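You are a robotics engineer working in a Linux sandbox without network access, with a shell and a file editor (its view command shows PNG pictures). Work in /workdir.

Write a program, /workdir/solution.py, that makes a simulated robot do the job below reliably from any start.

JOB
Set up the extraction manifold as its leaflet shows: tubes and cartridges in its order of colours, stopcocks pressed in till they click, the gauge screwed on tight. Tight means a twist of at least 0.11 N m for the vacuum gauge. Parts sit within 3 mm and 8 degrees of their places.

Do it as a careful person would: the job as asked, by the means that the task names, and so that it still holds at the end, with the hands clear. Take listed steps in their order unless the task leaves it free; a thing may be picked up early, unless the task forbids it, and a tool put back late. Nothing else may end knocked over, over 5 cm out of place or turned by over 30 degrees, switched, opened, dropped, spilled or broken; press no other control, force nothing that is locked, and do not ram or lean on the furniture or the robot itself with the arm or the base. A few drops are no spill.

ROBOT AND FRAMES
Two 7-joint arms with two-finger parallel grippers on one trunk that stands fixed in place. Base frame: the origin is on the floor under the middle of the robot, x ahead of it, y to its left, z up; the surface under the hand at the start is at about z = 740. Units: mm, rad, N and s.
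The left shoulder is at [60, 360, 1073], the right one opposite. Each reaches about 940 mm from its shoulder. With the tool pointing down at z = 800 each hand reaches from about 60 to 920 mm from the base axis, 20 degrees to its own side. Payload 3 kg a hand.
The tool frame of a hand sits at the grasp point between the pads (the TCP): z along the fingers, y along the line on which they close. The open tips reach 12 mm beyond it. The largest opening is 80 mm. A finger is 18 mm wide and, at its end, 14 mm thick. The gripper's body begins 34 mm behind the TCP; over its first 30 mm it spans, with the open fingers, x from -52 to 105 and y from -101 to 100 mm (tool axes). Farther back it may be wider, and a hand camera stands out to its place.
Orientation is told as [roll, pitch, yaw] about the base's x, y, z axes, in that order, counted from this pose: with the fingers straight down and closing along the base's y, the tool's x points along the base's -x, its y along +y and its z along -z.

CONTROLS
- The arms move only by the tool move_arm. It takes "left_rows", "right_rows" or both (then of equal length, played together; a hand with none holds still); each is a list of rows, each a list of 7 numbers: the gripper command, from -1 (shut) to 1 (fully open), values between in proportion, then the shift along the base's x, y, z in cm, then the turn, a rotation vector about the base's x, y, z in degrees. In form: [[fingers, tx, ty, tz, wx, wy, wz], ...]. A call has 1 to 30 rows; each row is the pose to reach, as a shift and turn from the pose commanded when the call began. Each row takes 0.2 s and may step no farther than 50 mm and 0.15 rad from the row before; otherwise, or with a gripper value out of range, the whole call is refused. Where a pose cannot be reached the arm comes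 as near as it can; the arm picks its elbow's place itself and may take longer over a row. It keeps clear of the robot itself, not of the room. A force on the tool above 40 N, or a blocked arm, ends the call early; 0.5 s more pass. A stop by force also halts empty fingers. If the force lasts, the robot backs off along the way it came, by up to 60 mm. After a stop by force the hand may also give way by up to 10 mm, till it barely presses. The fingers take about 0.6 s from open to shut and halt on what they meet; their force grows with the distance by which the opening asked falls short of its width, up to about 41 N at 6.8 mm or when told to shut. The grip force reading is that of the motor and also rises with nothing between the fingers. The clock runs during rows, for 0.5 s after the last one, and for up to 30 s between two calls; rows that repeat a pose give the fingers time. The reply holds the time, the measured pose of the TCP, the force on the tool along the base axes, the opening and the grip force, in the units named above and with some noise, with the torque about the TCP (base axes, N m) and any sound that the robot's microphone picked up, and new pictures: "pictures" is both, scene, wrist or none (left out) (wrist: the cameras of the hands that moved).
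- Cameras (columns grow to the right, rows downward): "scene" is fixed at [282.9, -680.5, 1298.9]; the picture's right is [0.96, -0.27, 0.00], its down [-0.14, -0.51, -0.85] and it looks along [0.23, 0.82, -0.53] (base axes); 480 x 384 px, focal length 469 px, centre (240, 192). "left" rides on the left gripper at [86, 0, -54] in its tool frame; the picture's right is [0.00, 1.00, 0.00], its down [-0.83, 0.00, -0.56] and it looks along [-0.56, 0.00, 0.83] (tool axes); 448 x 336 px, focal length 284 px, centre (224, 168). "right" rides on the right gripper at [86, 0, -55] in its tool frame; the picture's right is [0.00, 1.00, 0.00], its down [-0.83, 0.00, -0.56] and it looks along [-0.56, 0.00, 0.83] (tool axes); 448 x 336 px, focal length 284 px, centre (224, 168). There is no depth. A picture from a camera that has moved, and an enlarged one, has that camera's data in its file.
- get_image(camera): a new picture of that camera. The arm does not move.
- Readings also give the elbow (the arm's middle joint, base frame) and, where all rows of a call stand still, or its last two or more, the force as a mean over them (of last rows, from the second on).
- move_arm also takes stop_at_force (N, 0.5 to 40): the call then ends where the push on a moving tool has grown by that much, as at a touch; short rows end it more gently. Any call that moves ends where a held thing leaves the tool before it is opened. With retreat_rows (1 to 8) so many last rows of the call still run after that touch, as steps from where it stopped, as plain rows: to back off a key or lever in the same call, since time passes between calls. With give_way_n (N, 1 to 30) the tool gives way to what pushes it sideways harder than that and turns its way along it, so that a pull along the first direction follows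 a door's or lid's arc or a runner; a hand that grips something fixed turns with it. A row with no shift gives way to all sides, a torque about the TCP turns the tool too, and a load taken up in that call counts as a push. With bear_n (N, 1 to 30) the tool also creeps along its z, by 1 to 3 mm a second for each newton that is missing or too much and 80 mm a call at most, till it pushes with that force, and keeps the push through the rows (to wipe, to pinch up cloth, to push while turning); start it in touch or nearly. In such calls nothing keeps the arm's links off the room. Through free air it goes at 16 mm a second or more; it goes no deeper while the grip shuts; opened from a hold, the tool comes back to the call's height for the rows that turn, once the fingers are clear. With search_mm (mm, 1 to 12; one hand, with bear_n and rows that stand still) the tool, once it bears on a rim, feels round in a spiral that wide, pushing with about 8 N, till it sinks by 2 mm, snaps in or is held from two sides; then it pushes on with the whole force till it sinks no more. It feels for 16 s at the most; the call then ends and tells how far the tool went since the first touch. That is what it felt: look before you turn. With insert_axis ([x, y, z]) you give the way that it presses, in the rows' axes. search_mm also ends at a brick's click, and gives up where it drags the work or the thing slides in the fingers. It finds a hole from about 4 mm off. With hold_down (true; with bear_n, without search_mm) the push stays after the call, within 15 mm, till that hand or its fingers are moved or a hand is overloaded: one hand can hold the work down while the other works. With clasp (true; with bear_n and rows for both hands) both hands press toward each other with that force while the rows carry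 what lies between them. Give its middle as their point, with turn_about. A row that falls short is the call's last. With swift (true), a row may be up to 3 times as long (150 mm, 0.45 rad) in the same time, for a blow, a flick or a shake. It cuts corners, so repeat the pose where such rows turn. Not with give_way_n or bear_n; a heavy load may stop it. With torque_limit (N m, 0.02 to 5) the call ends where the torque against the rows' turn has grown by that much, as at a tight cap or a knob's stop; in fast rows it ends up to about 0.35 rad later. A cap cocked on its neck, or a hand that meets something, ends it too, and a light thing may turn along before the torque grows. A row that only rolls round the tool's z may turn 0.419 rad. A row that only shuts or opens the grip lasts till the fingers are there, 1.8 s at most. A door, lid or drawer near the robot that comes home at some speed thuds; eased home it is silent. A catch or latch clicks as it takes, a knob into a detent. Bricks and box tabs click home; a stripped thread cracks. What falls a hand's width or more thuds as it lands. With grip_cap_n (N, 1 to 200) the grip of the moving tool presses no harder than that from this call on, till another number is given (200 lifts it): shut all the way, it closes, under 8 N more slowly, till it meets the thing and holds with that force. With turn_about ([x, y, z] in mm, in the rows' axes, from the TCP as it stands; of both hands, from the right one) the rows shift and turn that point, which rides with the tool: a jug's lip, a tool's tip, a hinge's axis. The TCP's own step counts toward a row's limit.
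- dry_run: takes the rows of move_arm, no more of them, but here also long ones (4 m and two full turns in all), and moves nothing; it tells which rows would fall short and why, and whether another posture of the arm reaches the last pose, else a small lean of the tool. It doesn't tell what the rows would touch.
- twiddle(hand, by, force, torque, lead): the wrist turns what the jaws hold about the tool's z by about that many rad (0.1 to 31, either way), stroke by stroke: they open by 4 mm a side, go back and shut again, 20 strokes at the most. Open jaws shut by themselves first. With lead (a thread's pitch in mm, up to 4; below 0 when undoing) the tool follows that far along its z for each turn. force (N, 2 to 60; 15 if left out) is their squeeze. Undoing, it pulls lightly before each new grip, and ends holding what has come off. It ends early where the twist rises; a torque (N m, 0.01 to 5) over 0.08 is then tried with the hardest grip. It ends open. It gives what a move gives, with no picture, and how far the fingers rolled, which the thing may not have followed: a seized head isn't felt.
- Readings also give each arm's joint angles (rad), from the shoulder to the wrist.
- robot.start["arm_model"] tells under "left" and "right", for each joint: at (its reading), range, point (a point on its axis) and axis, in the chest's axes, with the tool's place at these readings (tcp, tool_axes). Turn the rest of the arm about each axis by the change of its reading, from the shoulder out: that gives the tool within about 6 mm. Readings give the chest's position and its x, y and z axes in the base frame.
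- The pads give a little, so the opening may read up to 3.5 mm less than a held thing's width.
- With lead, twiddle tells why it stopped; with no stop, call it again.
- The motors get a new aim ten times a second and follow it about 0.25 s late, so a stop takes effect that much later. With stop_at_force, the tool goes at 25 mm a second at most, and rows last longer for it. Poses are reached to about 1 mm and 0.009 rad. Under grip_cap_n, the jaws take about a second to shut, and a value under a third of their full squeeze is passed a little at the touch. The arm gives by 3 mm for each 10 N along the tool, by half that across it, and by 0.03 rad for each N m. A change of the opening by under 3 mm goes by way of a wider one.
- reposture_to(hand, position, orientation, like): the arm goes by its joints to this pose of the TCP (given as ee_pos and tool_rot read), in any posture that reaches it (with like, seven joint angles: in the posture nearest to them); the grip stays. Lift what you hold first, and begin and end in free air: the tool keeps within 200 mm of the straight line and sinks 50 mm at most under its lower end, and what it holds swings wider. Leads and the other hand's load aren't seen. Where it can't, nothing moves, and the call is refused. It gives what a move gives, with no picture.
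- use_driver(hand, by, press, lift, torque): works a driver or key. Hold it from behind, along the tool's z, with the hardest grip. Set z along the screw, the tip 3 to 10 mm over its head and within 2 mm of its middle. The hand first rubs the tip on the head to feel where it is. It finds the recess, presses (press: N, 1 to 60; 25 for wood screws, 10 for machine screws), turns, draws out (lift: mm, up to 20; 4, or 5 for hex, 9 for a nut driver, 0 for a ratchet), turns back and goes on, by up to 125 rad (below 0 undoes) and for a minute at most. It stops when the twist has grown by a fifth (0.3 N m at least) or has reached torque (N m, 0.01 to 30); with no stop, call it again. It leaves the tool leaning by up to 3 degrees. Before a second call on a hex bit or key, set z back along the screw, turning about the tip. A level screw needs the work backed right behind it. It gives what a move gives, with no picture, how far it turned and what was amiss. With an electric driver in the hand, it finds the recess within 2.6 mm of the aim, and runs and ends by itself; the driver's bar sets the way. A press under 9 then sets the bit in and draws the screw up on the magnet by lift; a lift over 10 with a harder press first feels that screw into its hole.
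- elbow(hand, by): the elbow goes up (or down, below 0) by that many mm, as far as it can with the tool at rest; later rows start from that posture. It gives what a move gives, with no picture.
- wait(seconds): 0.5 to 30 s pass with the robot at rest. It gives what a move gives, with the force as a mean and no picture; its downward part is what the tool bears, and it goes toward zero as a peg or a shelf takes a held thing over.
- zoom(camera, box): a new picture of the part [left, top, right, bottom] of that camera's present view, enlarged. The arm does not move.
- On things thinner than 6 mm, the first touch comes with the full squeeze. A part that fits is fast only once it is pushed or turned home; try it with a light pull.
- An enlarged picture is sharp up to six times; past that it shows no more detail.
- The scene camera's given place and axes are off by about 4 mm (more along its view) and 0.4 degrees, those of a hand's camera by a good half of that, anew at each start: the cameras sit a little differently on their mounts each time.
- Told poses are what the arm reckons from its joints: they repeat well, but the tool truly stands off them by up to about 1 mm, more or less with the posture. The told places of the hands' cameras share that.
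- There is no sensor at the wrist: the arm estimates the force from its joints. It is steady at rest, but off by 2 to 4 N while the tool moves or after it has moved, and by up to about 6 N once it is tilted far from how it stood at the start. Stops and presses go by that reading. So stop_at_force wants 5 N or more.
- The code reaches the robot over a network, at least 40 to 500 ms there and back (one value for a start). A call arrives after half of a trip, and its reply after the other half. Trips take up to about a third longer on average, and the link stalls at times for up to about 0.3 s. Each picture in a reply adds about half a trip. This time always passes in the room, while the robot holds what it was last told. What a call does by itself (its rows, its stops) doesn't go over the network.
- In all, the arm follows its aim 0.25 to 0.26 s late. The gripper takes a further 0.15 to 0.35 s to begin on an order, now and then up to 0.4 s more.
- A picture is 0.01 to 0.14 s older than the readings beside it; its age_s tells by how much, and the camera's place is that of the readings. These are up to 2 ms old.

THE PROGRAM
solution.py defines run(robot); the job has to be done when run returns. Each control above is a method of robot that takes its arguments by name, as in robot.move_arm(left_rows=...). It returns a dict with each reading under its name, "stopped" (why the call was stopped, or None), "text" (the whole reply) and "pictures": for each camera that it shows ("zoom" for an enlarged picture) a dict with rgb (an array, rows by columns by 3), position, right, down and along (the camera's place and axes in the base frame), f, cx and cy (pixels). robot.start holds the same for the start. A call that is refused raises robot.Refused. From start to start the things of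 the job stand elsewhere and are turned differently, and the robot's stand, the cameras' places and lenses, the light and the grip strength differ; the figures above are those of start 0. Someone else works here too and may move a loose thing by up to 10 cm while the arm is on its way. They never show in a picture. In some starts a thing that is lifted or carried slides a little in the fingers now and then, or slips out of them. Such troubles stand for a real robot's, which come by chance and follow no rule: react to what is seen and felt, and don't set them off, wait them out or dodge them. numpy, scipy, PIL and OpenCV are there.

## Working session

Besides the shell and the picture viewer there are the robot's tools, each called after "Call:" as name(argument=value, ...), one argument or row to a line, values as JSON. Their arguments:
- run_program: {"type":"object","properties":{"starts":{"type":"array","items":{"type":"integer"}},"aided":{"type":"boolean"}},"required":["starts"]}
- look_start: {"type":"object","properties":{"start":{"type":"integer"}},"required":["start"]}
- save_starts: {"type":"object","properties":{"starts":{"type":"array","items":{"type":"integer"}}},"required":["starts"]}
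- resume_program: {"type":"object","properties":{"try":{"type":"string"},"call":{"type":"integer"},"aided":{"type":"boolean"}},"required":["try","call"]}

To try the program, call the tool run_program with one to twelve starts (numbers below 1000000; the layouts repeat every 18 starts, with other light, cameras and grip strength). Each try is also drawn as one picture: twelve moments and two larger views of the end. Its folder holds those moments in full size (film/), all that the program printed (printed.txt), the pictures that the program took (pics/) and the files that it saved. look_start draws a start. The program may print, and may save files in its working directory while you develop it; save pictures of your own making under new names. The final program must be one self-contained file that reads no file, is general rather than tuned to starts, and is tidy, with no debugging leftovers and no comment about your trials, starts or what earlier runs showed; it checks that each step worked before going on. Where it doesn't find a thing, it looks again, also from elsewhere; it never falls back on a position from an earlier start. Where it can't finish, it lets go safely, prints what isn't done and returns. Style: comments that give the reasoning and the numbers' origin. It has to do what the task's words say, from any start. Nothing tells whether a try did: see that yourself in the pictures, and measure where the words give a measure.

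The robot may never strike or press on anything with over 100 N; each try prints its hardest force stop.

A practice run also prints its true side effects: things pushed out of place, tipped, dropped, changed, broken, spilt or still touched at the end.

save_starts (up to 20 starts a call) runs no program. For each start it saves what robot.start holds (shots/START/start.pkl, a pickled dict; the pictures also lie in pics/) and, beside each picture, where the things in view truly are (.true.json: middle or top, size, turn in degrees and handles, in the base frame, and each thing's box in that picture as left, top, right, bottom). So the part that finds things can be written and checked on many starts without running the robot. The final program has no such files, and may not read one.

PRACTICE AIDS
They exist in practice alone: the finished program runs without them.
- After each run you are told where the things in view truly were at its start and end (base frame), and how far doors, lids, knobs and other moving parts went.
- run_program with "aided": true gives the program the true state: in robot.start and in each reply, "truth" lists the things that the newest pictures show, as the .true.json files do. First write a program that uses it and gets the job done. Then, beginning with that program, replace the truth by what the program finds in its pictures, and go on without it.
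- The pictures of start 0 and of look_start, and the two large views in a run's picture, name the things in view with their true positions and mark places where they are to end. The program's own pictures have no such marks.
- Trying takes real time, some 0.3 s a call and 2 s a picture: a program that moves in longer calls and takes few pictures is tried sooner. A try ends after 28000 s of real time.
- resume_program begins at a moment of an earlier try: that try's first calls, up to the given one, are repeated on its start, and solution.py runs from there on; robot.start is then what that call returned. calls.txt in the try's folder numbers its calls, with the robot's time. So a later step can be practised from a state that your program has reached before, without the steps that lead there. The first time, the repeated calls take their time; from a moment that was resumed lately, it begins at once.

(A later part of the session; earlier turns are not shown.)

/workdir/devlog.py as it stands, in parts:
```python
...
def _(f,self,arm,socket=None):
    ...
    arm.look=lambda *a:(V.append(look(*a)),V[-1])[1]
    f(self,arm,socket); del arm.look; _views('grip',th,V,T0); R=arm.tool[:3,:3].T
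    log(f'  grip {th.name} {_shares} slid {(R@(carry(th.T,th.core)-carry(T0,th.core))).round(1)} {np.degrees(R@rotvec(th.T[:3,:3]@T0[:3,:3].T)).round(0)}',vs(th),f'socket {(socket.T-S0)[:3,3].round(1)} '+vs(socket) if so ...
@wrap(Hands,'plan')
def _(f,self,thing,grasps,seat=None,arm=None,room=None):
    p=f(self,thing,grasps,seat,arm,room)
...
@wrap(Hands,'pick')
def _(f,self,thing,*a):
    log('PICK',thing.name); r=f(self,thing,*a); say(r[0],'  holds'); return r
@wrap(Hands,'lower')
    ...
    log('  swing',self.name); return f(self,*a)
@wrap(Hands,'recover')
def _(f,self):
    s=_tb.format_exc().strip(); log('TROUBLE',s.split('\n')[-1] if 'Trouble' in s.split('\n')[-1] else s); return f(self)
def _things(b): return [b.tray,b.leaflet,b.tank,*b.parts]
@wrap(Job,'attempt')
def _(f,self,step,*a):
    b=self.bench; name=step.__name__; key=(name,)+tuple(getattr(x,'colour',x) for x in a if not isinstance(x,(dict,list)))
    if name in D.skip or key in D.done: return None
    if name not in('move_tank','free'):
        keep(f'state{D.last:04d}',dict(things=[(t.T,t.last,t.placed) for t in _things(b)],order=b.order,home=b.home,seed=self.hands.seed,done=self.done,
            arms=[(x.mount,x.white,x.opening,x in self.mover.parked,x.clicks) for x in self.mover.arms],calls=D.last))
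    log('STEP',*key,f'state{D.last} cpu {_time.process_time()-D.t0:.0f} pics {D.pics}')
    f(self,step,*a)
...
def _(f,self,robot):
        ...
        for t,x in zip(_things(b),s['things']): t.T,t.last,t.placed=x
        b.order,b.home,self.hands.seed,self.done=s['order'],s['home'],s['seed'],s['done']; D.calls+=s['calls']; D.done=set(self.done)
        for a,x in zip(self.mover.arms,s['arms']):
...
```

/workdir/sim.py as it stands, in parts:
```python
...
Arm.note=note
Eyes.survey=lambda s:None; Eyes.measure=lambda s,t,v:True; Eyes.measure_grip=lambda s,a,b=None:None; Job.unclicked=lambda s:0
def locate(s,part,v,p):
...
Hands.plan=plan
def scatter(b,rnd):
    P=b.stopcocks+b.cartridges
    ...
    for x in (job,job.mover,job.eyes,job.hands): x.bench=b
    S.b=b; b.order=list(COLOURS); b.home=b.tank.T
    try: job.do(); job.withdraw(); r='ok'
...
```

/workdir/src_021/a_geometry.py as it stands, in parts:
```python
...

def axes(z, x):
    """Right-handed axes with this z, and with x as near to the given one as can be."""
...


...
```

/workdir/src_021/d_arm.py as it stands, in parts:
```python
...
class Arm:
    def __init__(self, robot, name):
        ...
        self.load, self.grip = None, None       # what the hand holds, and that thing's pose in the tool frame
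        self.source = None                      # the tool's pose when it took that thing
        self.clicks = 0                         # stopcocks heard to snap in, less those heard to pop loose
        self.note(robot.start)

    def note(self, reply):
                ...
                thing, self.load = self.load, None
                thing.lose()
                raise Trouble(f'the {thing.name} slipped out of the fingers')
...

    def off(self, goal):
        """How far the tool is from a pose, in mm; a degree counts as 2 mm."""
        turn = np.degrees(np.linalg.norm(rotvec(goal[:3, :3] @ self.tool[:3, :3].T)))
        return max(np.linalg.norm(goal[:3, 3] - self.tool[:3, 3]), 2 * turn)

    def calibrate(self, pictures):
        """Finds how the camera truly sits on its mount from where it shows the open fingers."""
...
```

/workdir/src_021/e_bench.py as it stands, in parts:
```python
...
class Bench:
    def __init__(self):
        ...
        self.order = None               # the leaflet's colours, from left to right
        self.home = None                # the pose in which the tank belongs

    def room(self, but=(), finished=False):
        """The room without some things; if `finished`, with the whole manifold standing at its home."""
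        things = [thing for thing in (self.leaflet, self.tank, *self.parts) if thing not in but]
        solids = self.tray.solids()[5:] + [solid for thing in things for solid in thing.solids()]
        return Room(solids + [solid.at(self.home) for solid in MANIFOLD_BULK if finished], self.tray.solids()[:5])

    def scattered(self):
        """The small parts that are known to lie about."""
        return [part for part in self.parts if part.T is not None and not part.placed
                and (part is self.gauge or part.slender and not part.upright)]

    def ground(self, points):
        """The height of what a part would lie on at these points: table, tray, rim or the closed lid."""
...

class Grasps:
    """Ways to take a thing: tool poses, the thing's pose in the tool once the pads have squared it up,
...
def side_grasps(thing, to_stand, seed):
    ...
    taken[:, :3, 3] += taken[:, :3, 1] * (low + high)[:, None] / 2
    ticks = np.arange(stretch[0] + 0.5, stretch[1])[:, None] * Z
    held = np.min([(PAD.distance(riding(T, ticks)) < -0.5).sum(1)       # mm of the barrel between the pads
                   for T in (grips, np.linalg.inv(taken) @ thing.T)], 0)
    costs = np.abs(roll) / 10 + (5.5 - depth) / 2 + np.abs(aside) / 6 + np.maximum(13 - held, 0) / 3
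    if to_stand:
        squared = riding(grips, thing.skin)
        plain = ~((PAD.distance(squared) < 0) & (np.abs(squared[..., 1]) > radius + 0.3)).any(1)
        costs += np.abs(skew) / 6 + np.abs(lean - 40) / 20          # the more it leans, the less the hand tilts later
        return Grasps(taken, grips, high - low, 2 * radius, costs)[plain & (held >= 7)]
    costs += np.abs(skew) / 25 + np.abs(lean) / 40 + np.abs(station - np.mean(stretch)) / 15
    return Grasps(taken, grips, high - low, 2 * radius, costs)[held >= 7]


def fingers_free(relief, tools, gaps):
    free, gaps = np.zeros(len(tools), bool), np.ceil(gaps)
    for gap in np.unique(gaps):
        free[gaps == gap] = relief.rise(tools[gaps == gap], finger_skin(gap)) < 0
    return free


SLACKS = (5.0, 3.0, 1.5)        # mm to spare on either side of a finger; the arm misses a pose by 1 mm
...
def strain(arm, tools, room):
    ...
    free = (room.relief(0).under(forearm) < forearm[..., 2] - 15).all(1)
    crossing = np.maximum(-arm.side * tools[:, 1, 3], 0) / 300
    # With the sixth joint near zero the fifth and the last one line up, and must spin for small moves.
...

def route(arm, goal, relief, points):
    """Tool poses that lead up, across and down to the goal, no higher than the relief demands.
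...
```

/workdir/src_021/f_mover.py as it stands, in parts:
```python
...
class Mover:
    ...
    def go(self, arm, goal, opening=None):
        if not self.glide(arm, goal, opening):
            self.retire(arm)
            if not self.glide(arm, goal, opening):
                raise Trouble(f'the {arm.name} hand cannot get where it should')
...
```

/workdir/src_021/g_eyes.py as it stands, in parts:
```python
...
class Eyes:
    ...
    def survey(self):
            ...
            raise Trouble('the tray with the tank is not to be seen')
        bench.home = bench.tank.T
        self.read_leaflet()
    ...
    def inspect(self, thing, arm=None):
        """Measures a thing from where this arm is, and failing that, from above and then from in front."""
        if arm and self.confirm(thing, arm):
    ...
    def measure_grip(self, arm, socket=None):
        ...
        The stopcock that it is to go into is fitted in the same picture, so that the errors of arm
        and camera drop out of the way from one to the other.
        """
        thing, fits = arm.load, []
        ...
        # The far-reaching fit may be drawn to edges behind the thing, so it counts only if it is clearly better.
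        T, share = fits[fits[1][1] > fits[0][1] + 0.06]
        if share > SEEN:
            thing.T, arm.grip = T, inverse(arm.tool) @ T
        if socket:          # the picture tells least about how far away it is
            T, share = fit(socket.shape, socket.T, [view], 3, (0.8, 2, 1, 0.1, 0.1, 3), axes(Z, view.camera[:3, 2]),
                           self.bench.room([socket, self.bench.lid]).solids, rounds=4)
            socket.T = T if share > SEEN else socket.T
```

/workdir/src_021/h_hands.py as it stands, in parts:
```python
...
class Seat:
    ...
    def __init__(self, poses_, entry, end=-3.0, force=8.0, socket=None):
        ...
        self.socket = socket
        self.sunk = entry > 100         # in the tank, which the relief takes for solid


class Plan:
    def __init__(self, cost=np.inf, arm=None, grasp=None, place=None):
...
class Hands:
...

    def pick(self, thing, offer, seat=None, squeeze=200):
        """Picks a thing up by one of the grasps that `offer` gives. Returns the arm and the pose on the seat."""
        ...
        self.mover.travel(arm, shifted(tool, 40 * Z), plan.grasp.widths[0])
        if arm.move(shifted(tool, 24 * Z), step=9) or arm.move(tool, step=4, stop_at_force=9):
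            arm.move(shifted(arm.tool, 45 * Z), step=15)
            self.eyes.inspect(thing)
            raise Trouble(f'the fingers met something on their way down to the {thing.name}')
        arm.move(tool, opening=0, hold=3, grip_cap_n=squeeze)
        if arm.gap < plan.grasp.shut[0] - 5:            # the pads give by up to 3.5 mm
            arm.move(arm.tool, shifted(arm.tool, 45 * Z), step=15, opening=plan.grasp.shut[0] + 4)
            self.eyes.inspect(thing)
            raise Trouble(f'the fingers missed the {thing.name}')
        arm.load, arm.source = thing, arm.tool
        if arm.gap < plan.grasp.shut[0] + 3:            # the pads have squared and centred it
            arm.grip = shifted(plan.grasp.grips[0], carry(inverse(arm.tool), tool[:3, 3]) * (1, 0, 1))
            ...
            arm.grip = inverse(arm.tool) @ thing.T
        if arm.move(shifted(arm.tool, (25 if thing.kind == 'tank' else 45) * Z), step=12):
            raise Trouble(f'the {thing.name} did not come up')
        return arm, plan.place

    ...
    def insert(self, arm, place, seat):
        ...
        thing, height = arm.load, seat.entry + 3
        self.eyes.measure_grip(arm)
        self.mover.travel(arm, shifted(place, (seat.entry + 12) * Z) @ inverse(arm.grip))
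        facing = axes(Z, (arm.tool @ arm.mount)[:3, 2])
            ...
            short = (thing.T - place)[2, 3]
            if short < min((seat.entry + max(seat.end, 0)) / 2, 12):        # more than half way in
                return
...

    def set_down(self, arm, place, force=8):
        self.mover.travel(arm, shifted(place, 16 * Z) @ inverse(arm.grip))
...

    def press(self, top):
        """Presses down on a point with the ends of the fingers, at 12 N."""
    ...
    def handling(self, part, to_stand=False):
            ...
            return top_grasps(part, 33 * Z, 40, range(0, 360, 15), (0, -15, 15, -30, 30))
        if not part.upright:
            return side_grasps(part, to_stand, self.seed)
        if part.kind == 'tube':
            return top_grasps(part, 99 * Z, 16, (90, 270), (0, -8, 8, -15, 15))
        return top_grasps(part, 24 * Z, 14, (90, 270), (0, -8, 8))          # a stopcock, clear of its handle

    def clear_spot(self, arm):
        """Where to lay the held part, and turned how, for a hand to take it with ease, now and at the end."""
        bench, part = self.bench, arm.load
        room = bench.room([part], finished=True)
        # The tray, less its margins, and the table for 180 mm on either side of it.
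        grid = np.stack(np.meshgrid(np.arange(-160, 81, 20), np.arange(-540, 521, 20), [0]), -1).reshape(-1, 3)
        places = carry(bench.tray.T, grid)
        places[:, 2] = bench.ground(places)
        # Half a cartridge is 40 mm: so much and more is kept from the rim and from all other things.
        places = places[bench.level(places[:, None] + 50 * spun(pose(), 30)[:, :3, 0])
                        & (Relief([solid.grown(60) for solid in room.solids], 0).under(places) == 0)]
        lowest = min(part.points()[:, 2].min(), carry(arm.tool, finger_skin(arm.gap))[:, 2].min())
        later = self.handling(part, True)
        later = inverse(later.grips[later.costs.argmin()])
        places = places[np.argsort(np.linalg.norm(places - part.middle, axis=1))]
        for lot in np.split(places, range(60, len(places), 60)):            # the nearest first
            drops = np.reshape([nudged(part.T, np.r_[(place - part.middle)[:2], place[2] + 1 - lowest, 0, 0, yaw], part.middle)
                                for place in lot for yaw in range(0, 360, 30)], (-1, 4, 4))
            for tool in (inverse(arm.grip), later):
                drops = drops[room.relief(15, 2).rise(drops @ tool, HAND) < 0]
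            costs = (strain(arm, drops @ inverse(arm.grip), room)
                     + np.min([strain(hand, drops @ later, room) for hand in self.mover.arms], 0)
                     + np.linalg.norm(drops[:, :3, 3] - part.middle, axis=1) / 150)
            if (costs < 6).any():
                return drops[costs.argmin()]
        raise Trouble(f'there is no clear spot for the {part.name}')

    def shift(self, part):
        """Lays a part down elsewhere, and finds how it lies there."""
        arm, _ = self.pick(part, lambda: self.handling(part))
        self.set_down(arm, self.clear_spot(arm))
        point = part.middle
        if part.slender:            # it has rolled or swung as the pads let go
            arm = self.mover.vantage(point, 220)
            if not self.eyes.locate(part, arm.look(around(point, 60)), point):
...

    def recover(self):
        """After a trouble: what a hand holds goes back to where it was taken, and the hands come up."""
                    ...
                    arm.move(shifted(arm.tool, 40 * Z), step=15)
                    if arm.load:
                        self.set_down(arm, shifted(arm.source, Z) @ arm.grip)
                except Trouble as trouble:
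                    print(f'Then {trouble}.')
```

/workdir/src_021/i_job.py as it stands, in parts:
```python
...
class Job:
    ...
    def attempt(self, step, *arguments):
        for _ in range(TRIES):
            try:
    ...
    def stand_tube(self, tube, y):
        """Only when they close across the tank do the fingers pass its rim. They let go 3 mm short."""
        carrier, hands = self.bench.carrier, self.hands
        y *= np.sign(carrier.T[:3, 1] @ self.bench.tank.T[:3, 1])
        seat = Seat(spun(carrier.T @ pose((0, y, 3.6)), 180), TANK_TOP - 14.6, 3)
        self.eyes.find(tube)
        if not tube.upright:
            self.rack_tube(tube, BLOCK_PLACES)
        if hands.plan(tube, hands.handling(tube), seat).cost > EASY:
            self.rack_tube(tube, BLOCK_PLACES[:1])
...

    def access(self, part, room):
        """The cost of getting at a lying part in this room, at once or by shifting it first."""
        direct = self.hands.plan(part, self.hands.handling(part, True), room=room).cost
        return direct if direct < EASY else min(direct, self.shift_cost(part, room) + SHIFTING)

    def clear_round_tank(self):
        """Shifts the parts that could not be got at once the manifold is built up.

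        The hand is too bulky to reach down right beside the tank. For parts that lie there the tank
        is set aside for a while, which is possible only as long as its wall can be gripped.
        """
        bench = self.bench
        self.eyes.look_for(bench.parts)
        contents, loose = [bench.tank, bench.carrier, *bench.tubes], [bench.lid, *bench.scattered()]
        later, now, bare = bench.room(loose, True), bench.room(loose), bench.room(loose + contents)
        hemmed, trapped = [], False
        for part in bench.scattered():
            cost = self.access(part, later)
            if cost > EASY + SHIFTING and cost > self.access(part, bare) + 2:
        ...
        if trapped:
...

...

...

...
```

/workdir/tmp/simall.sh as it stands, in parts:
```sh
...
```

View /workdir/tmp/a1.png

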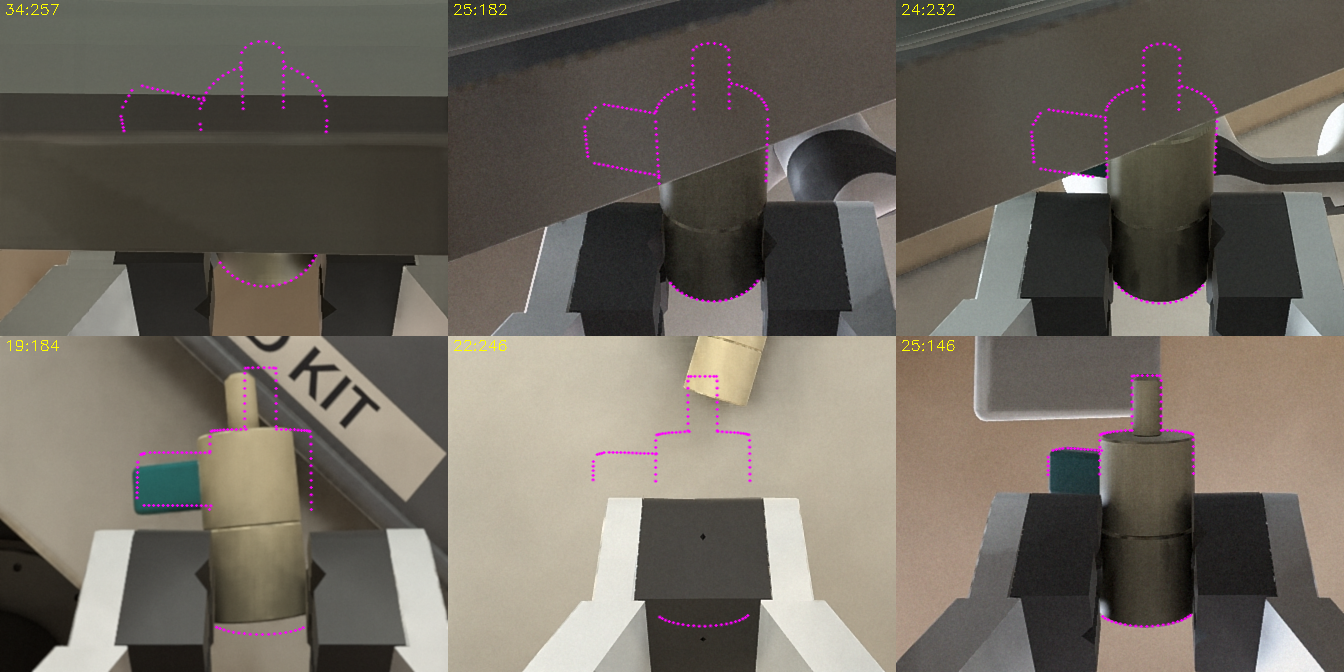

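```bash
cd /workdir && cat > tmp/e1.py <<'E'
import sys; sys.path.insert(0,'/workdir')
from ed import *
# ---- arm
sub('d',"""        self.source = None                      # the tool's pose when it took that thing
""","""        self.source = None                      # that thing's pose when it was taken
        self.balked = []                        # tool poses that the arm has failed to get to
""")
between('d',"    def off(self, goal):","    def calibrate(","""    def off(self, goal):
        return apart(self.tool, goal)

""")
sub('a',"def axes(z, x):","""def apart(A, B):
    \"\"\"How far two poses are from each other, in mm; a degree counts as 2 mm.\"\"\"
    turn = np.degrees(np.linalg.norm(rotvec(A[:3, :3] @ B[:3, :3].T)))
    return max(np.linalg.norm(A[:3, 3] - B[:3, 3]), 2 * turn)


def axes(z, x):""")
# ---- bench
sub('e',"""        self.home = None                # the pose in which the tank belongs
""","""        self.home = self.berth = None   # the pose in which the tank belongs, and the one that it is bound for
""")
between('e',"    def room(self, but=(), finished=False):","    def scattered(","""    def room(self, but=(), finished=False):
        \"\"\"The room without some things; if `finished`, with the whole manifold standing wherever it will.\"\"\"
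        things = [thing for thing in (self.leaflet, self.tank, *self.parts) if thing not in but]
        solids = self.tray.solids()[5:] + [solid for thing in things for solid in thing.solids()]
        if finished:
            solids += [solid.at(T) for T in (self.home, self.berth) for solid in MANIFOLD_BULK]
        return Room(solids, self.tray.solids()[:5])

    def mounted(self):
        return [part for part in self.parts if part.placed]

""")
between('e',"    ticks = np.arange(stretch[0] + 0.5","def fingers_free","""    ticks = np.arange(stretch[0] + 0.5, stretch[1])[:, None] * Z
    inside = [-PAD.distance(riding(T, ticks)) for T in (grips, np.linalg.inv(taken) @ thing.T)]
    held = (np.array(inside) > 0.5).sum(2).min(0)           # mm of the barrel between the pads
    costs = np.abs(roll) / 10 + (5.5 - depth) / 2 + np.abs(aside) / 6 + np.maximum(13 - held, 0) / 3
    sound = held >= 7
    if to_stand:
        squared = riding(grips, thing.skin)
        sound &= ~((PAD.distance(squared) < 0) & (np.abs(squared[..., 1]) > radius + 0.3)).any(1)
        costs += np.abs(skew) / 6 + np.abs(lean - 40) / 20          # the more it leans, the less the hand tilts later
    else:
        costs += np.abs(skew) / 25 + np.abs(lean) / 40 + np.abs(station - np.mean(stretch)) / 15
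    if thing.kind != 'stopcock':
        # A long part shoots out of pads that meet it askew at an end. It is taken well within its
        # barrel, or else by both ends with its axis safely inside the pads.
        within = np.abs(station - np.mean(stretch)) < np.ptp(stretch) / 2 - 8 - 0.35 * np.abs(skew)
        sound &= (np.abs(skew) < 45) & within | (np.abs(skew) > 86) & (inside[1].min(1) > 3)
    return Grasps(taken, grips, high - low, 2 * radius, costs)[sound]


""")
between('e',"    crossing = np.maximum(","def route(","""    # Reaching 75 degrees across, as seen from its shoulder, an arm meets the other one.
    ways = np.stack([tools[:, :3, 3], forearm[:, 0]]) - arm.pivots[1]
    across = np.degrees(np.arctan2(-arm.side * ways[..., 1], ways[..., 0])).max(0)
    # With the sixth joint near zero the fifth and the last one line up, and must spin for small moves.
    twist = 3 * np.maximum(np.abs(joints[:, 4]) - 1.6, 0) + 4 * np.maximum(0.7 - joints[:, 5], 0)
    costs = 10 * np.maximum(0.4 - margin, 0) + np.maximum(across - 35, 0) / 15 + twist
    for goal in arm.balked:
        costs += [5 * (apart(goal, tool) < 100) for tool in tools]
    return np.where(free & (margin > 0.06) & (np.abs(joints[:, 4]) < 2.2) & (across < 62), costs, np.inf)


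""")
# ---- mover
sub('f',"""            if not self.glide(arm, goal, opening):
                raise""","""            if not self.glide(arm, goal, opening):
                arm.balked.append(goal)
                raise""")
# ---- eyes
sub('g',"bench.home = bench.tank.T","bench.home = bench.berth = bench.tank.T")
between('g',"        \"\"\"Measures a thing from where this arm is, and failing that","        thing.lose()","""        \"\"\"Measures a thing from where this arm is, and failing that, from two other places.\"\"\"
        if arm and self.confirm(thing, arm):
            return
        ways = (0, 0, -1), (0.4, 0, -0.9)
        if thing.slender and thing.upright:         # only from the side does it show that it stands
            ways = (0.8, 0, -0.6), (0, 0, -1) if thing.kind == 'tube' else (0.6, 0.35, -0.7)
        for way in ways:
            if self.confirm(thing, self.mover.vantage(thing.middle, 200 if thing.slender else 320, unit(way))):
                return
""")
sub('g',"""        and camera drop out of the way from one to the other.
""","""        and camera drop out of the way from one to the other. Returns whether the held thing was made out.
""")
between('g',"        T, share = fits[fits[1][1] > fits[0][1] + 0.06]",None,"""        T, share = fits[fits[1][1] > fits[0][1] + 0.06]
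        if share > SEEN:
            thing.T, arm.grip = T, inverse(arm.tool) @ T
        if socket:          # the picture tells least about how far away it is
            T, found = fit(socket.shape, socket.T, [view], 3, (0.8, 2, 1, 0.1, 0.1, 3), axes(Z, view.camera[:3, 2]),
                           self.bench.room([socket, self.bench.lid]).solids, rounds=4)
            socket.T = T if found > SEEN else socket.T
        return share > SEEN
""")
# ---- hands
sub('h',"""        self.sunk = entry > 100         # in the tank, which the relief takes for solid
""","""        self.sunk = entry > 100         # in the tank, which the relief takes for solid
        # It is in when it has gone half way or, where it is not to bear, as far as it was meant to.
        self.leeway = 12 if self.sunk else end + 1.5 if end > 0 else entry / 2
""")
sub('h',"def pick(self, thing, offer, seat=None, squeeze=200):","def pick(self, thing, offer, seat=None, squeeze=200, lift=45):")
between('h',"        if arm.move(shifted(tool, 24 * Z), step=9) or","        if arm.gap < plan.grasp.shut[0] - 5:","""        arm.move(shifted(tool, 24 * Z), step=9) or arm.move(tool, step=4, stop_at_force=9)
        if arm.tool[2, 3] > tool[2, 3] + 2.5:           # a touch nearer than that is only the ground
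            arm.move(shifted(arm.tool, 45 * Z), step=15)
            self.eyes.inspect(thing)
            raise Trouble(f'the fingers met something on their way down to the {thing.name}')
        arm.move(arm.tool if arm.reply['stopped'] else tool, opening=0, hold=3, grip_cap_n=squeeze)
""")
sub('h',"        arm.load, arm.source = thing, arm.tool\n","")
between('h',"        if arm.move(shifted(arm.tool, (25 if","        return arm, plan.place","""        arm.load, arm.source = thing, arm.tool @ arm.grip
        if arm.move(shifted(arm.tool, lift * Z), step=12):
            raise Trouble(f'the {thing.name} did not come up')
""")
sub('h',"""        self.eyes.measure_grip(arm)
        self.mover.travel(""","""        if not self.eyes.measure_grip(arm):
            raise Trouble(f'the {thing.name} does not sit square in the fingers')
        self.mover.travel(""")
sub('h',"if short < min((seat.entry + max(seat.end, 0)) / 2, 12):        # more than half way in","if short < seat.leeway:")
between('h',"    def set_down(","    def press(","""    def set_down(self, arm, place):
        self.mover.travel(arm, shifted(place, 16 * Z) @ inverse(arm.grip))
        self.lower(arm, place, 8, 3)
        self.let_go(arm)

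""")
sub('h',"""        if not part.upright:
            return side_grasps(part, to_stand, self.seed)
""","""        if not part.upright:
            grasps = side_grasps(part, to_stand, self.seed)
            if to_stand and part.kind == 'stopcock' and not self.bench.level(part.points(2)):
                grasps.costs = grasps.costs + 4         # on the rim its height is too uncertain for so short a hold
            return grasps
""")
between('h',"    def clear_spot(self, arm):","    def shift(self","""    def clear_spot(self, arm):
        \"\"\"Where to lay the held part, and turned how, for a hand to take it to its place with ease.\"\"\"
        bench, part, hands = self.bench, arm.load, self.mover.arms
        room = bench.room([part], finished=True)
        later = self.handling(part, True)
        later = inverse(later.grips[later.costs.argmin()])
        # The hand that takes it then must get to where it goes: the valve, the block, or both outer ports.
        goals = {'gauge': [(0, -143, 76)], 'tube': BLOCK_PLACES[:1]}.get(part.kind, [(0, 69, 170), (0, -69, 170)])
        onward = [max(strain(hand, spun(bench.home @ pose(goal), 30) @ later, bench.room(bench.parts)).min()
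                      for goal in goals) for hand in hands]
        # The tray and the table for 180 mm on either side of it, where that is level for half a cartridge round.
        grid = np.stack(np.meshgrid(np.arange(-160, 81, 20), np.arange(-540, 521, 20), [0]), -1).reshape(-1, 3)
        places = carry(bench.tray.T, grid)
        places[:, 2] = bench.ground(places)
        places = places[bench.level(places[:, None] + 40 * spun(pose(), 30)[:, :3, 0])]
        places = places[np.argsort(np.linalg.norm(places - part.middle, axis=1))]
        held = np.r_[part.skin, carry(inverse(arm.grip), finger_skin(arm.gap + 8))]
        lowest = carry(part.T, held)[:, 2].min()
        for space in (60, 35):          # from all other things
            free = places[Relief([solid.grown(space) for solid in room.solids], 0).under(places) == 0]
            for lot in np.split(free, range(60, len(free), 60)):            # the nearest first
                steps = [np.r_[(place - part.middle)[:2], place[2] + 1 - lowest, 0, 0, yaw]
                         for place in lot for yaw in range(0, 360, 30)]
                drops = np.reshape([nudged(part.T, step, part.middle) for step in steps], (-1, 4, 4))
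                drops = drops[room.relief(15, 0).rise(drops, held) < 0]
                for tool in (inverse(arm.grip), later):
                    drops = drops[room.relief(15, 2).rise(drops @ tool, HAND) < 0]
                taking = [strain(hand, drops @ later, room) + cost for hand, cost in zip(hands, onward)]
                costs = strain(arm, drops @ inverse(arm.grip), room) + np.min(taking, 0) - min(onward)
                if (costs < 3).any() or space < 60 and (costs < 8).any():
                    return drops[(costs + np.linalg.norm(drops[:, :3, 3] - part.middle, axis=1) / 150).argmin()]
        raise Trouble(f'there is no clear spot for the {part.name}')

""")
between('h',"    def recover(self):",None,"""    def put_back(self, arm):
        \"\"\"Returns the held thing to where it was taken; one that stood in a hole must find that again.\"\"\"
        thing = arm.load
        if thing.slender and angle(arm.source[:3, 2], Z) < 25 and self.eyes.measure_grip(arm):
            self.insert(arm, arm.source, Seat(arm.source, *{'tube': (30, 1), 'stopcock': (7.8, 3)}[thing.kind]))
            self.let_go(arm)
        else:
            self.set_down(arm, shifted(arm.source, Z))

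    def recover(self):
        \"\"\"After a trouble the hands come up, and are emptied.\"\"\"
        self.seed += 1
        for arm in self.mover.arms:
            if arm not in self.mover.parked:
                if not arm.load and arm.opening == 0:
                    arm.move(arm.tool, opening=arm.gap + 7, hold=2)
                arm.move(shifted(arm.tool, 40 * Z), step=15)
                if arm.load:
                    self.put_back(arm)
""")
# ---- job
between('i',"        for _ in range(TRIES):","    def do(","""        for again in range(TRIES):
            try:
                if again:
                    self.hands.recover()
                return step(*arguments)
            except Exception as trouble:            # a refused call or a failed fit is a trouble like any other
                print(f'Trouble: {trouble}.')
        raise Trouble(f'it went wrong {TRIES} times over')

""")
between('i',"        carrier, hands = self.bench.carrier, self.hands","        if hands.plan(tube","""        carrier, hands = self.bench.carrier, self.hands
        self.eyes.find(tube)
        if not tube.upright:
            self.rack_tube(tube, BLOCK_PLACES)
        y *= np.sign(carrier.T[:3, 1] @ self.bench.tank.T[:3, 1])
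        seat = Seat(spun(carrier.T @ pose((0, y, 3.6)), 180), TANK_TOP - 14.6, 3)
""")
between('i',"    def access(self, part, room):","    def fetch(","""    def access(self, part, room):
        \"\"\"The cost of getting at a lying part in this room, at once or by shifting it first.\"\"\"
        direct = self.hands.plan(part, self.hands.handling(part, True), room=room).cost
        return direct if direct < EASY else min(direct, self.shift_cost(part, room) + SHIFTING)

    def hemmed_in(self):
        \"\"\"The parts that the built-up manifold would make hard to get at. The hand is at ease 150 mm from it.\"\"\"
        bench = self.bench
        bare = [bench.tank, bench.lid, *bench.mounted(), *bench.scattered()]
        later, bare, parts = bench.room(bare, True), bench.room(bare), []
        for part in bench.scattered():
            if from_tank(bench.home, part.middle) < 150:
                cost = self.access(part, later)
                parts += [part] * bool(cost > EASY + 2 and cost > self.access(part, bare) + 2)
        return parts

    def clear_round_tank(self):
        \"\"\"Shifts those parts now, while the tank can still be gripped by its wall and drawn away from them.\"\"\"
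        bench = self.bench
        self.eyes.look_for(bench.parts)
        try:
            for _ in bench.scattered():
                parts = self.hemmed_in()
                if not parts:
                    break
                self.attempt(self.free, min(parts, key=self.shift_cost))
        finally:
            if bench.tank.T is not None and apart(bench.tank.T, bench.home) > 12:
                self.hands.recover()
                self.attempt(self.move_tank, bench.home[None], 0)

    def make_room(self, part):
        \"\"\"Moves the tank some 130 mm from a part, within the tray and clear of the racks and the leaflet.\"\"\"
        places = np.array([self.bench.home @ pose((x, y, 0)) for x in range(-140, 61, 10) for y in range(-60, 161, 10)])
        self.move_tank(places, np.maximum(130 - np.array([from_tank(T, part.middle) for T in places]), 0) / 3)

    def move_tank(self, places, costs):
        \"\"\"Moves the tank with all that is in it to the cheapest of these places, after clearing its way.\"\"\"
        bench, tank = self.bench, self.bench.tank
        ways = places[:, :3, 3] - tank.T[:3, 3]
        costs = costs + np.linalg.norm(ways, axis=1) / 10
        in_way = {part: swept(tank.solids(), ways, carry(part.T, part.skin))
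                  for part in bench.parts if part.T is not None and not part.placed}
        for part, where in in_way.items():
            if where.any():
                costs[where] += 4 + self.shift_cost(part) if part in bench.scattered() else np.inf
        if costs.min() == np.inf:
            raise Trouble('there is no way clear for the tank')
        bench.berth = place = places[costs.argmin()]
        for part, where in in_way.items():
            if where[costs.argmin()]:
                self.hands.shift(part)
        bench.berth = bench.home
        riders = {part: inverse(tank.T) @ part.T for part in bench.mounted()}
        for part in riders:
            part.T = None
        self.attempt(self.hands.drag, tank, place)
        for part, T in riders.items():
            part.T = tank.T @ T

    def free(self, part):
        \"\"\"Shifts a part to a clear spot, and before it what keeps the hand from it: other parts, or the tank.\"\"\"
        bench = self.bench
        self.eyes.find(part)
        movable = not bench.lid.placed
        for _ in range(4):
            cost = self.shift_cost(part)
            if cost < EASY:
                break
            near = {other: self.shift_cost(other) for other in bench.scattered()
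                    if other is not part and np.linalg.norm(other.middle - part.middle) < 130}
            near = {other: effort for other, effort in near.items() if effort < EASY + 4}
            if near and self.shift_cost(part, bench.room([part, *near])) + 2 < cost:
                self.hands.shift(min(near, key=lambda other: near[other] + np.linalg.norm(other.middle - part.middle) / 50
                                     + min(self.shift_cost(part, bench.room([part, other])), 30)))
            elif movable and self.shift_cost(part, bench.room([part, *near, bench.tank, *bench.mounted()])) + 2 < cost:
                self.make_room(part)
                movable = False
            else:
                break
        self.hands.shift(part)

""")
sub('i',"""                if arm.load:
                    self.hands.let_go(arm)
                self.mover.park(arm)
            except (Trouble, self.robot.Refused) as trouble:
                print(f'Trouble: {trouble}.')
""","""                if arm.load:
                    self.hands.set_down(arm, shifted(arm.source, Z))
                self.mover.park(arm)
            except (Trouble, self.robot.Refused) as trouble:
                print(f'Trouble: {trouble}.')
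""")
sub('h',"    def put_back(self, arm):","""    def drag(self, tank, place):
        \"\"\"Draws the tank along the tray by the long wall that leads.

        The pads cannot hold its 18 N level, so it is lifted no more than takes the weight off its feet:
        by 9 mm, of which the arm's sag takes 6. Rows count from the pose that was commanded, so under
        that load all of the move has to be one call.
        \"\"\"
        self.eyes.find(tank)
        wall = 40.5 if (place - tank.T)[:3, 3] @ tank.T[:3, 0] > 0 else -40.5
        arm, _ = self.pick(tank, lambda: top_grasps(tank, (wall, 0, 118), 8, (90, 270), (0, -8, 8)),
                           Seat(place, TANK_TOP), lift=0)
        path = [shifted(T, height * Z) for T, height in ((tank.T, 5), (tank.T, 9), (place, 9), (place, 4), (place, 0))]
        arm.move(*(T @ inverse(arm.grip) for T in path), step=max(apart(tank.T, place) / 16, 6))
        self.let_go(arm)
        tank.T = pose((*tank.T[:2, 3], place[2, 3]), place[:3, :3])
        self.eyes.inspect(tank)
        if apart(tank.T, place) > 20:
            raise Trouble('the tank did not follow the hand')

    def put_back(self, arm):""")
sub('e',"class Grasps:","""def from_tank(T, point):
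    \"\"\"How far a hand that reaches down to the point is from the tank, if that stands in this pose.\"\"\"
    return min(solid.distance(carry(inverse(T), point + 60 * Z)) for solid in TANK_BULK)


def swept(solids, ways, points):
    \"\"\"For each of the ways, whether solids that go along it run into the points, or come within 8 mm of them.\"\"\"
    hits = np.zeros(len(ways), bool)
    for solid, margin in itertools.product(solids, (0, 8)):
        enter, leave = solid.grown(margin).span(points[:, None], -ways)
        hits |= ((0 < enter) & (enter < leave) & (enter < 1)).any(0)
    return hits


class Grasps:""")
E
python tmp/e1.py && python - <<'E'
s=open('/workdir/devlog.py').read()
s=s.replace("f(self,arm,socket); del arm.look;","r=f(self,arm,socket); del arm.look;").replace("+vs(socket) if socket else '')\n","+vs(socket) if socket else '')\n    return r\n")
s=s.replace("def _(f,self,thing,*a):\n    log('PICK',thing.name); r=f(self,thing,*a)","def _(f,self,thing,*a,**k):\n    log('PICK',thing.name); r=f(self,thing,*a,**k)")
a=s.index("@wrap(Hands,'recover')"); b=s.index("def _things")
s=s[:a]+"""_print=print
def print(*a,**k):
    if 'file' not in k and str(a[0]).startswith(('Trouble','Stopping')):
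        s=_tb.format_exc().strip(); log('TROUBLE',s.split('\\n')[-1] if 'Trouble' in s.split('\\n')[-1] else s)
    _print(*a,**k)
@wrap(Hands,'let_go')
def _(f,self,arm,*a):
    if arm.load.kind=='tank': say(arm,'  dragged')
    return f(self,arm,*a)
"""+s[b:]
s=s.replace("key=(name,)+tuple(getattr(x,'colour',x) for x in a if not isinstance(x,(dict,list)))","key=(name,)+tuple(getattr(x,'colour',x) for x in a if not isinstance(x,(dict,list,np.ndarray)))")
s=s.replace("if name not in('move_tank','free'):","if name not in('move_tank','drag'):")
s=s.replace("b.order,b.home,self.hands.seed,self.done=s['order'],s['home'],s['seed'],s['done'];","b.order,b.home,self.hands.seed,self.done=s['order'],s['home'],s['seed'],s['done']; b.berth=b.home;")
s=s.replace("    log('STEP',*key,","    log('STEP',*key,*[x[:3,3].round() for x in a if isinstance(x,np.ndarray) and x.ndim==2],")
open('/workdir/devlog.py','w').write(s)
s=open('/workdir/sim.py').read()
s=s.replace("Eyes.measure_grip=lambda s,a,b=None:None","Eyes.measure_grip=lambda s,a,b=None:True").replace("b.home=b.tank.T","b.home=b.berth=b.tank.T")
s=s.replace("def scatter(","_drag=Hands.drag\ndef drag(s,t,p):\n    S.notes.append(f'DRAG{(p-S.b.home)[:2,3].round()}'); _drag(s,t,p)\nHands.drag=drag\ndef scatter(")
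open('/workdir/sim.py','w').write(s)
E
sed -i 's/^python sim.py 5 .*/python sim.py 5 4 16 1 3 6 7 8 13 > tmp\/simA.txt 2>\&1 \&/; s/^python sim.py 9 .*/python sim.py 9 10 11 14 17 12 15 2 0 > tmp\/simB.txt 2>\&1 \&/' tmp/simall.sh; bash tmp/simall.sh; sleep 420; cat tmp/simA.txt tmp/simB.txt
```

```text
Trouble: the right hand cannot get where it should.
5 [500. 158.] ok cpu 207 t 814 carrL6 DRAG[20.  0.] tankL3 ~cL4 ~sL6 DRAG[-110.   40.] tankL6 ~sL4 DRAG[0. 0.] tankL4 lidL3 sL2 sR3 sL7 sR5 cL7 cL2 norouter[ 330. -560. 1130.][ 0.  0. -1.]->[ 321. -228.  822.][-0.1  0.5 -0.8] norouter[ 330. -560. 1130.][ 0.  0. -1.]->[ 321. -228.  822.][-0.1  0.5 -0.8] ~cR5 cR8 cR7 gaugR5
4 [650. 158.] ok cpu 166 t 738 tL4 ~cL3 ~sL5 sL2 sR6 sL4 ~sR4 sR3 ~sL5 sL6 cL2 cR7 ~cR9 cR5 cR5 gaugL3
9 [500.   8.] ok cpu 168 t 805 carrR4 tR3 DRAG[60.  0.] tankL2 ~cL4 DRAG[0. 0.] tankL3 lidL3 sR3 sL4 ~sR8 sR3 ~sR9 sR2 sR3 cL4 ~cR4 cL2 cR7 cL7 gaugR6
10 [650. 108.] ok cpu 151 t 775 tL4 tR3 ~sR5 DRAG[-100.    0.] tankL2 ~cL2 DRAG[0. 0.] tankL2 sL2 sL5 ~sR3 sL5 ~sR5 sR2 sR3 cL2 cR3 cL5 cR2 gaugL4
```

```bash
cd /workdir && grep -h -B3 -A3 "TROUBLE the [a-z ]* slipped" runs/02[01]_*/log.txt | grep -A4 "holds\|slipped" | sed -E 's/ +/ /g' | grep "holds\|slipped\|measure\|locate" | cut -c1-170 | head -50; sleep 300; cat tmp/simA.txt tmp/simB.txt | grep -v "^[459] \|^10 "
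```

```text
Trouble: the right hand cannot get where it should.
Trouble: no hand has room to take the red cartridge.
Trouble: no hand has room to take the red cartridge.
16 [500.   8.] ok cpu 242 t 819 carrR4 tR3 DRAG[-20.  20.] tankL3 ~sL6 DRAG[0. 0.] tankL2 lidL3 sL2 sL8 ~sR6 sR3 ~sR8 sR2 sR3 cR7 cR6 ~cR2 ~cR2 cR8 ~cL2 cL7 gaugR5
11 [550. 108.] ok cpu 132 t 703 carrL4 ~sL6 sL3 sR3 ~sL4 sL2 ~sR4 sR2 ~cR2 cR2 ik cR8 norouter[ 626. -275.  819.][ 0.2  0.2 -1. ]->[ 626. -275.  799.][ 0.2  0.2 -1. ] ik ik ik cL4 cR2 gaugR4
Trouble: no hand has room to take the carrier.
Trouble: no hand has room to take the carrier.
Trouble: no hand has room to take the carrier.
Trouble: no hand has room to take the carrier.
Trouble: no hand has room to take the carrier.
14 [500. 108.] FAIL it went wrong 5 times over [('stopcock', array([-61.,  25.]), -10), ('stopcock', array([-223., -143.]), -26), ('stopcock', array([  80., -133.]), -71), ('stopcock', array([ -17., -400.]), -102), ('red cartridge', array([-192., -219.]), 57), ('yellow cartridge', array([-152., -424.]), -29), ('green cartridge', array([  15., -332.]), 120), ('blue cartridge', array([ -99., -373.]), -9), ('gauge', array([-89., -80.]), 54)] cpu 5 t 17
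Trouble: no hand has room to take the stopcock.
Trouble: no hand has room to take the stopcock.
17 [500.   8.] ok cpu 191 t 857 carrR4 tR3 ~sL5 ~gaugL6 DRAG[-110.   10.] tankL4 ~cL2 DRAG[0. 0.] tankL3 lidL3 sL2 sR5 sR3 ~sR4 sR3 ~sR8 sR2 sR3 cR3 cL2 cL4 ~cR3 cR2 gaugL4
```

```bash
cd /workdir && cat > tmp/d1.py <<'E'
import sys; sys.path.insert(0,'/workdir')
from dev import *
for i in (14,5,11,9):
    b,A,s=fake(i); room=b.room([b.carrier]); print(i,b.carrier.T[:3,3].round(),heading(b.carrier.T[:3,0]).round(),b.tank.T[:3,3].round())
    g=top_grasps(b.carrier,108*Z,14,(90,270),(0,-8,8,-15,15,25,-25))
    for a in A:
        j,m=a.solve(g.tools); print(a.name,'pick',strain(a,g.tools,room).round(1)); print('   m',m.round(2)); print('   j5',j[:,4].round(1),'j4',j[:,3].round(1),'j6',j[:,5].round(1))
print(A[0].limits)
E
python tmp/d1.py
```

```text
14 [363. 338. 746.] 158.0 [500. 108. 746.]
left pick [inf inf inf 3.8 inf inf 2.4 inf inf inf inf 3.7 2.4 inf]
   m [ 0.01  0.05  0.01  0.1   0.04  0.07  0.17  0.01  0.01  0.05  0.03  0.1   0.17 -0.24]
   j5 [-0.1  0.3 -0.5  0.5 -0.8 -1.1  0.6  0.  -0.5  0.3 -0.8  0.5  0.6 -1.1] j4 [3.  3.  3.  2.9 3.  3.  2.9 3.  3.  3.  3.  2.9 2.9 3. ] j6 [0.3 0.4 0.3 0.5 0.4 0.5 0.7 0.3 0.3 0.4 0.3 0.5 0.7 0.5]
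right pick [inf inf inf inf inf inf inf inf inf inf inf inf inf inf]
   m [ 0.31  0.11  0.49 -1.    0.47  0.33 -1.    0.31  0.49  0.11  0.63 -1.   -1.    0.81]
   j5 [-0.1 -0.1 -0.  -0.  -0.   0.2 -0.  -0.1 -0.1 -0.1 -0.1 -0.  -0.1 -0.2] j4 [1.2 0.9 1.4 0.4 1.5 1.6 0.3 1.2 1.4 0.9 1.5 0.4 0.7 1.6] j6 [1.  1.3 0.8 1.6 0.6 0.3 1.8 1.  0.8 1.3 0.6 1.6 1.7 0.3]
5 [412. 387. 746.] -0.0 [500. 158. 746.]
left pick [3.8 3.7 3.4 inf 2.8 1.7 inf 3.8 3.4 3.6 2.8 3.2 2.3 1.7]
   m [ 0.16  0.17  0.18 -0.03  0.22  0.27 -0.26  0.16  0.18  0.17  0.22  0.2   0.24  0.27]
   j5 [ 0.  -0.4  0.4 -0.7  0.6  0.8 -0.9 -0.   0.4 -0.4  0.6 -0.7 -0.9  0.8] j4 [2.9 2.9 2.9 2.8 2.8 2.8 2.8 2.9 2.9 2.9 2.8 2.8 2.8 2.8] j6 [0.3 0.4 0.4 0.4 0.5 0.6 0.6 0.3 0.4 0.4 0.5 0.4 0.6 0.6]
right pick [inf inf inf inf inf inf inf inf inf inf inf inf inf inf]
   m [-1.    0.04 -1.    0.17 -1.   -1.    0.33 -1.   -1.    0.04 -1.   -0.02 -0.19 -1.  ]
   j5 [-0.  -0.  -0.1  0.  -0.1 -0.1  0.1 -0.  -0.   0.  -0.1  0.1  0.3 -0. ] j4 [0.6 0.7 0.7 1.  0.6 0.5 1.2 0.6 0.6 0.7 0.3 1.  1.2 0.2] j6 [1.3 1.1 1.3 0.8 1.5 1.6 0.5 1.3 1.4 1.1 1.6 0.8 0.6 1.7]
11 [462. 338. 746.] -0.0 [550. 108. 746.]
left pick [2.1 3.7 1.9 inf 1.5 0.6 inf 2.1 1.9 1.8 1.5 1.2 0.2 0.6]
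   m [ 0.32  0.14  0.33 -0.08  0.35  0.39 -0.25  0.32  0.33  0.33  0.35  0.36  0.41  0.39]
   j5 [ 0.  -0.3  0.4 -0.6  0.6  0.8 -0.8  0.   0.4 -0.3  0.6 -0.6 -0.8  0.8] j4 [2.7 2.7 2.7 2.7 2.7 2.6 2.6 2.7 2.7 2.7 2.7 2.7 2.6 2.6] j6 [0.4 0.4 0.4 0.5 0.5 0.6 0.7 0.4 0.4 0.4 0.5 0.5 0.6 0.6]
right pick [inf 4.  inf 2.7 inf inf 2.4 inf inf inf inf inf inf inf]
   m [ 0.01  0.17 -1.    0.3  -1.   -1.    0.45 -0.01 -1.   -0.06 -1.   -0.14 -0.22 -1.  ]
   j5 [-0.1 -0.  -0.1  0.  -0.1 -0.1  0.2 -0.  -0.   0.  -0.   0.1  0.4 -0. ] j4 [0.6 1.  0.6 1.2 0.6 0.5 1.3 0.6 0.7 1.  0.7 1.2 1.3 0.4] j6 [1.3 1.  1.4 0.8 1.5 1.6 0.5 1.3 1.3 1.  1.4 0.8 0.5 1.7]
9 [399. 253. 746.] 36.0 [500.   8. 746.]
left pick [inf inf inf 3.5 5.3 5.  2.5 3.7 4.9 2.3 5.4 1.  0.  6.6]
   m [-0.15  0.02 -0.06  0.11  0.14  0.21  0.19  0.17  0.12  0.25  0.14  0.32  0.43  0.18]
   j5 [ 0.  -0.2  0.4 -0.2  1.   1.7 -0.3  0.   0.4 -0.2  1.  -0.2 -0.3  1.4] j4 [2.9 2.8 2.9 2.7 2.9 2.8 2.6 2.9 2.9 2.8 2.9 2.7 2.6 2.9] j6 [ 0.3  0.5  0.2  0.7  0.2  0.2  0.9  0.3  0.2  0.5  0.1  0.7  0.9 -0.2]
right pick [1.7 1.7 inf 1.8 inf inf 1.9 inf inf 4.1 inf 2.6 1.9 inf]
   m [ 0.7   0.78  0.61  0.84  0.53  0.4   0.88  0.02 -0.09  0.17 -0.16  0.31  0.55 -0.23]
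   j5 [-0.1  0.1 -0.3  0.2 -0.4 -0.5  0.5 -0.1 -0.2  0.1 -0.3  0.3  0.5 -0.5] j4 [1.6 1.6 1.5 1.7 1.4 1.3 1.7 1.6 1.5 1.6 1.4 1.7 1.7 1.3] j6 [0.9 0.8 1.  0.7 1.1 1.3 0.7 0.8 1.  0.8 1.1 0.7 0.7 1.3]
[[-2.86  2.86]
 [-1.73  1.73]
 [-2.86  2.86]
 [ 0.1   3.04]
 [-2.86  2.86]
 [-0.58  3.12]
 [-3.65  2.08]]
```

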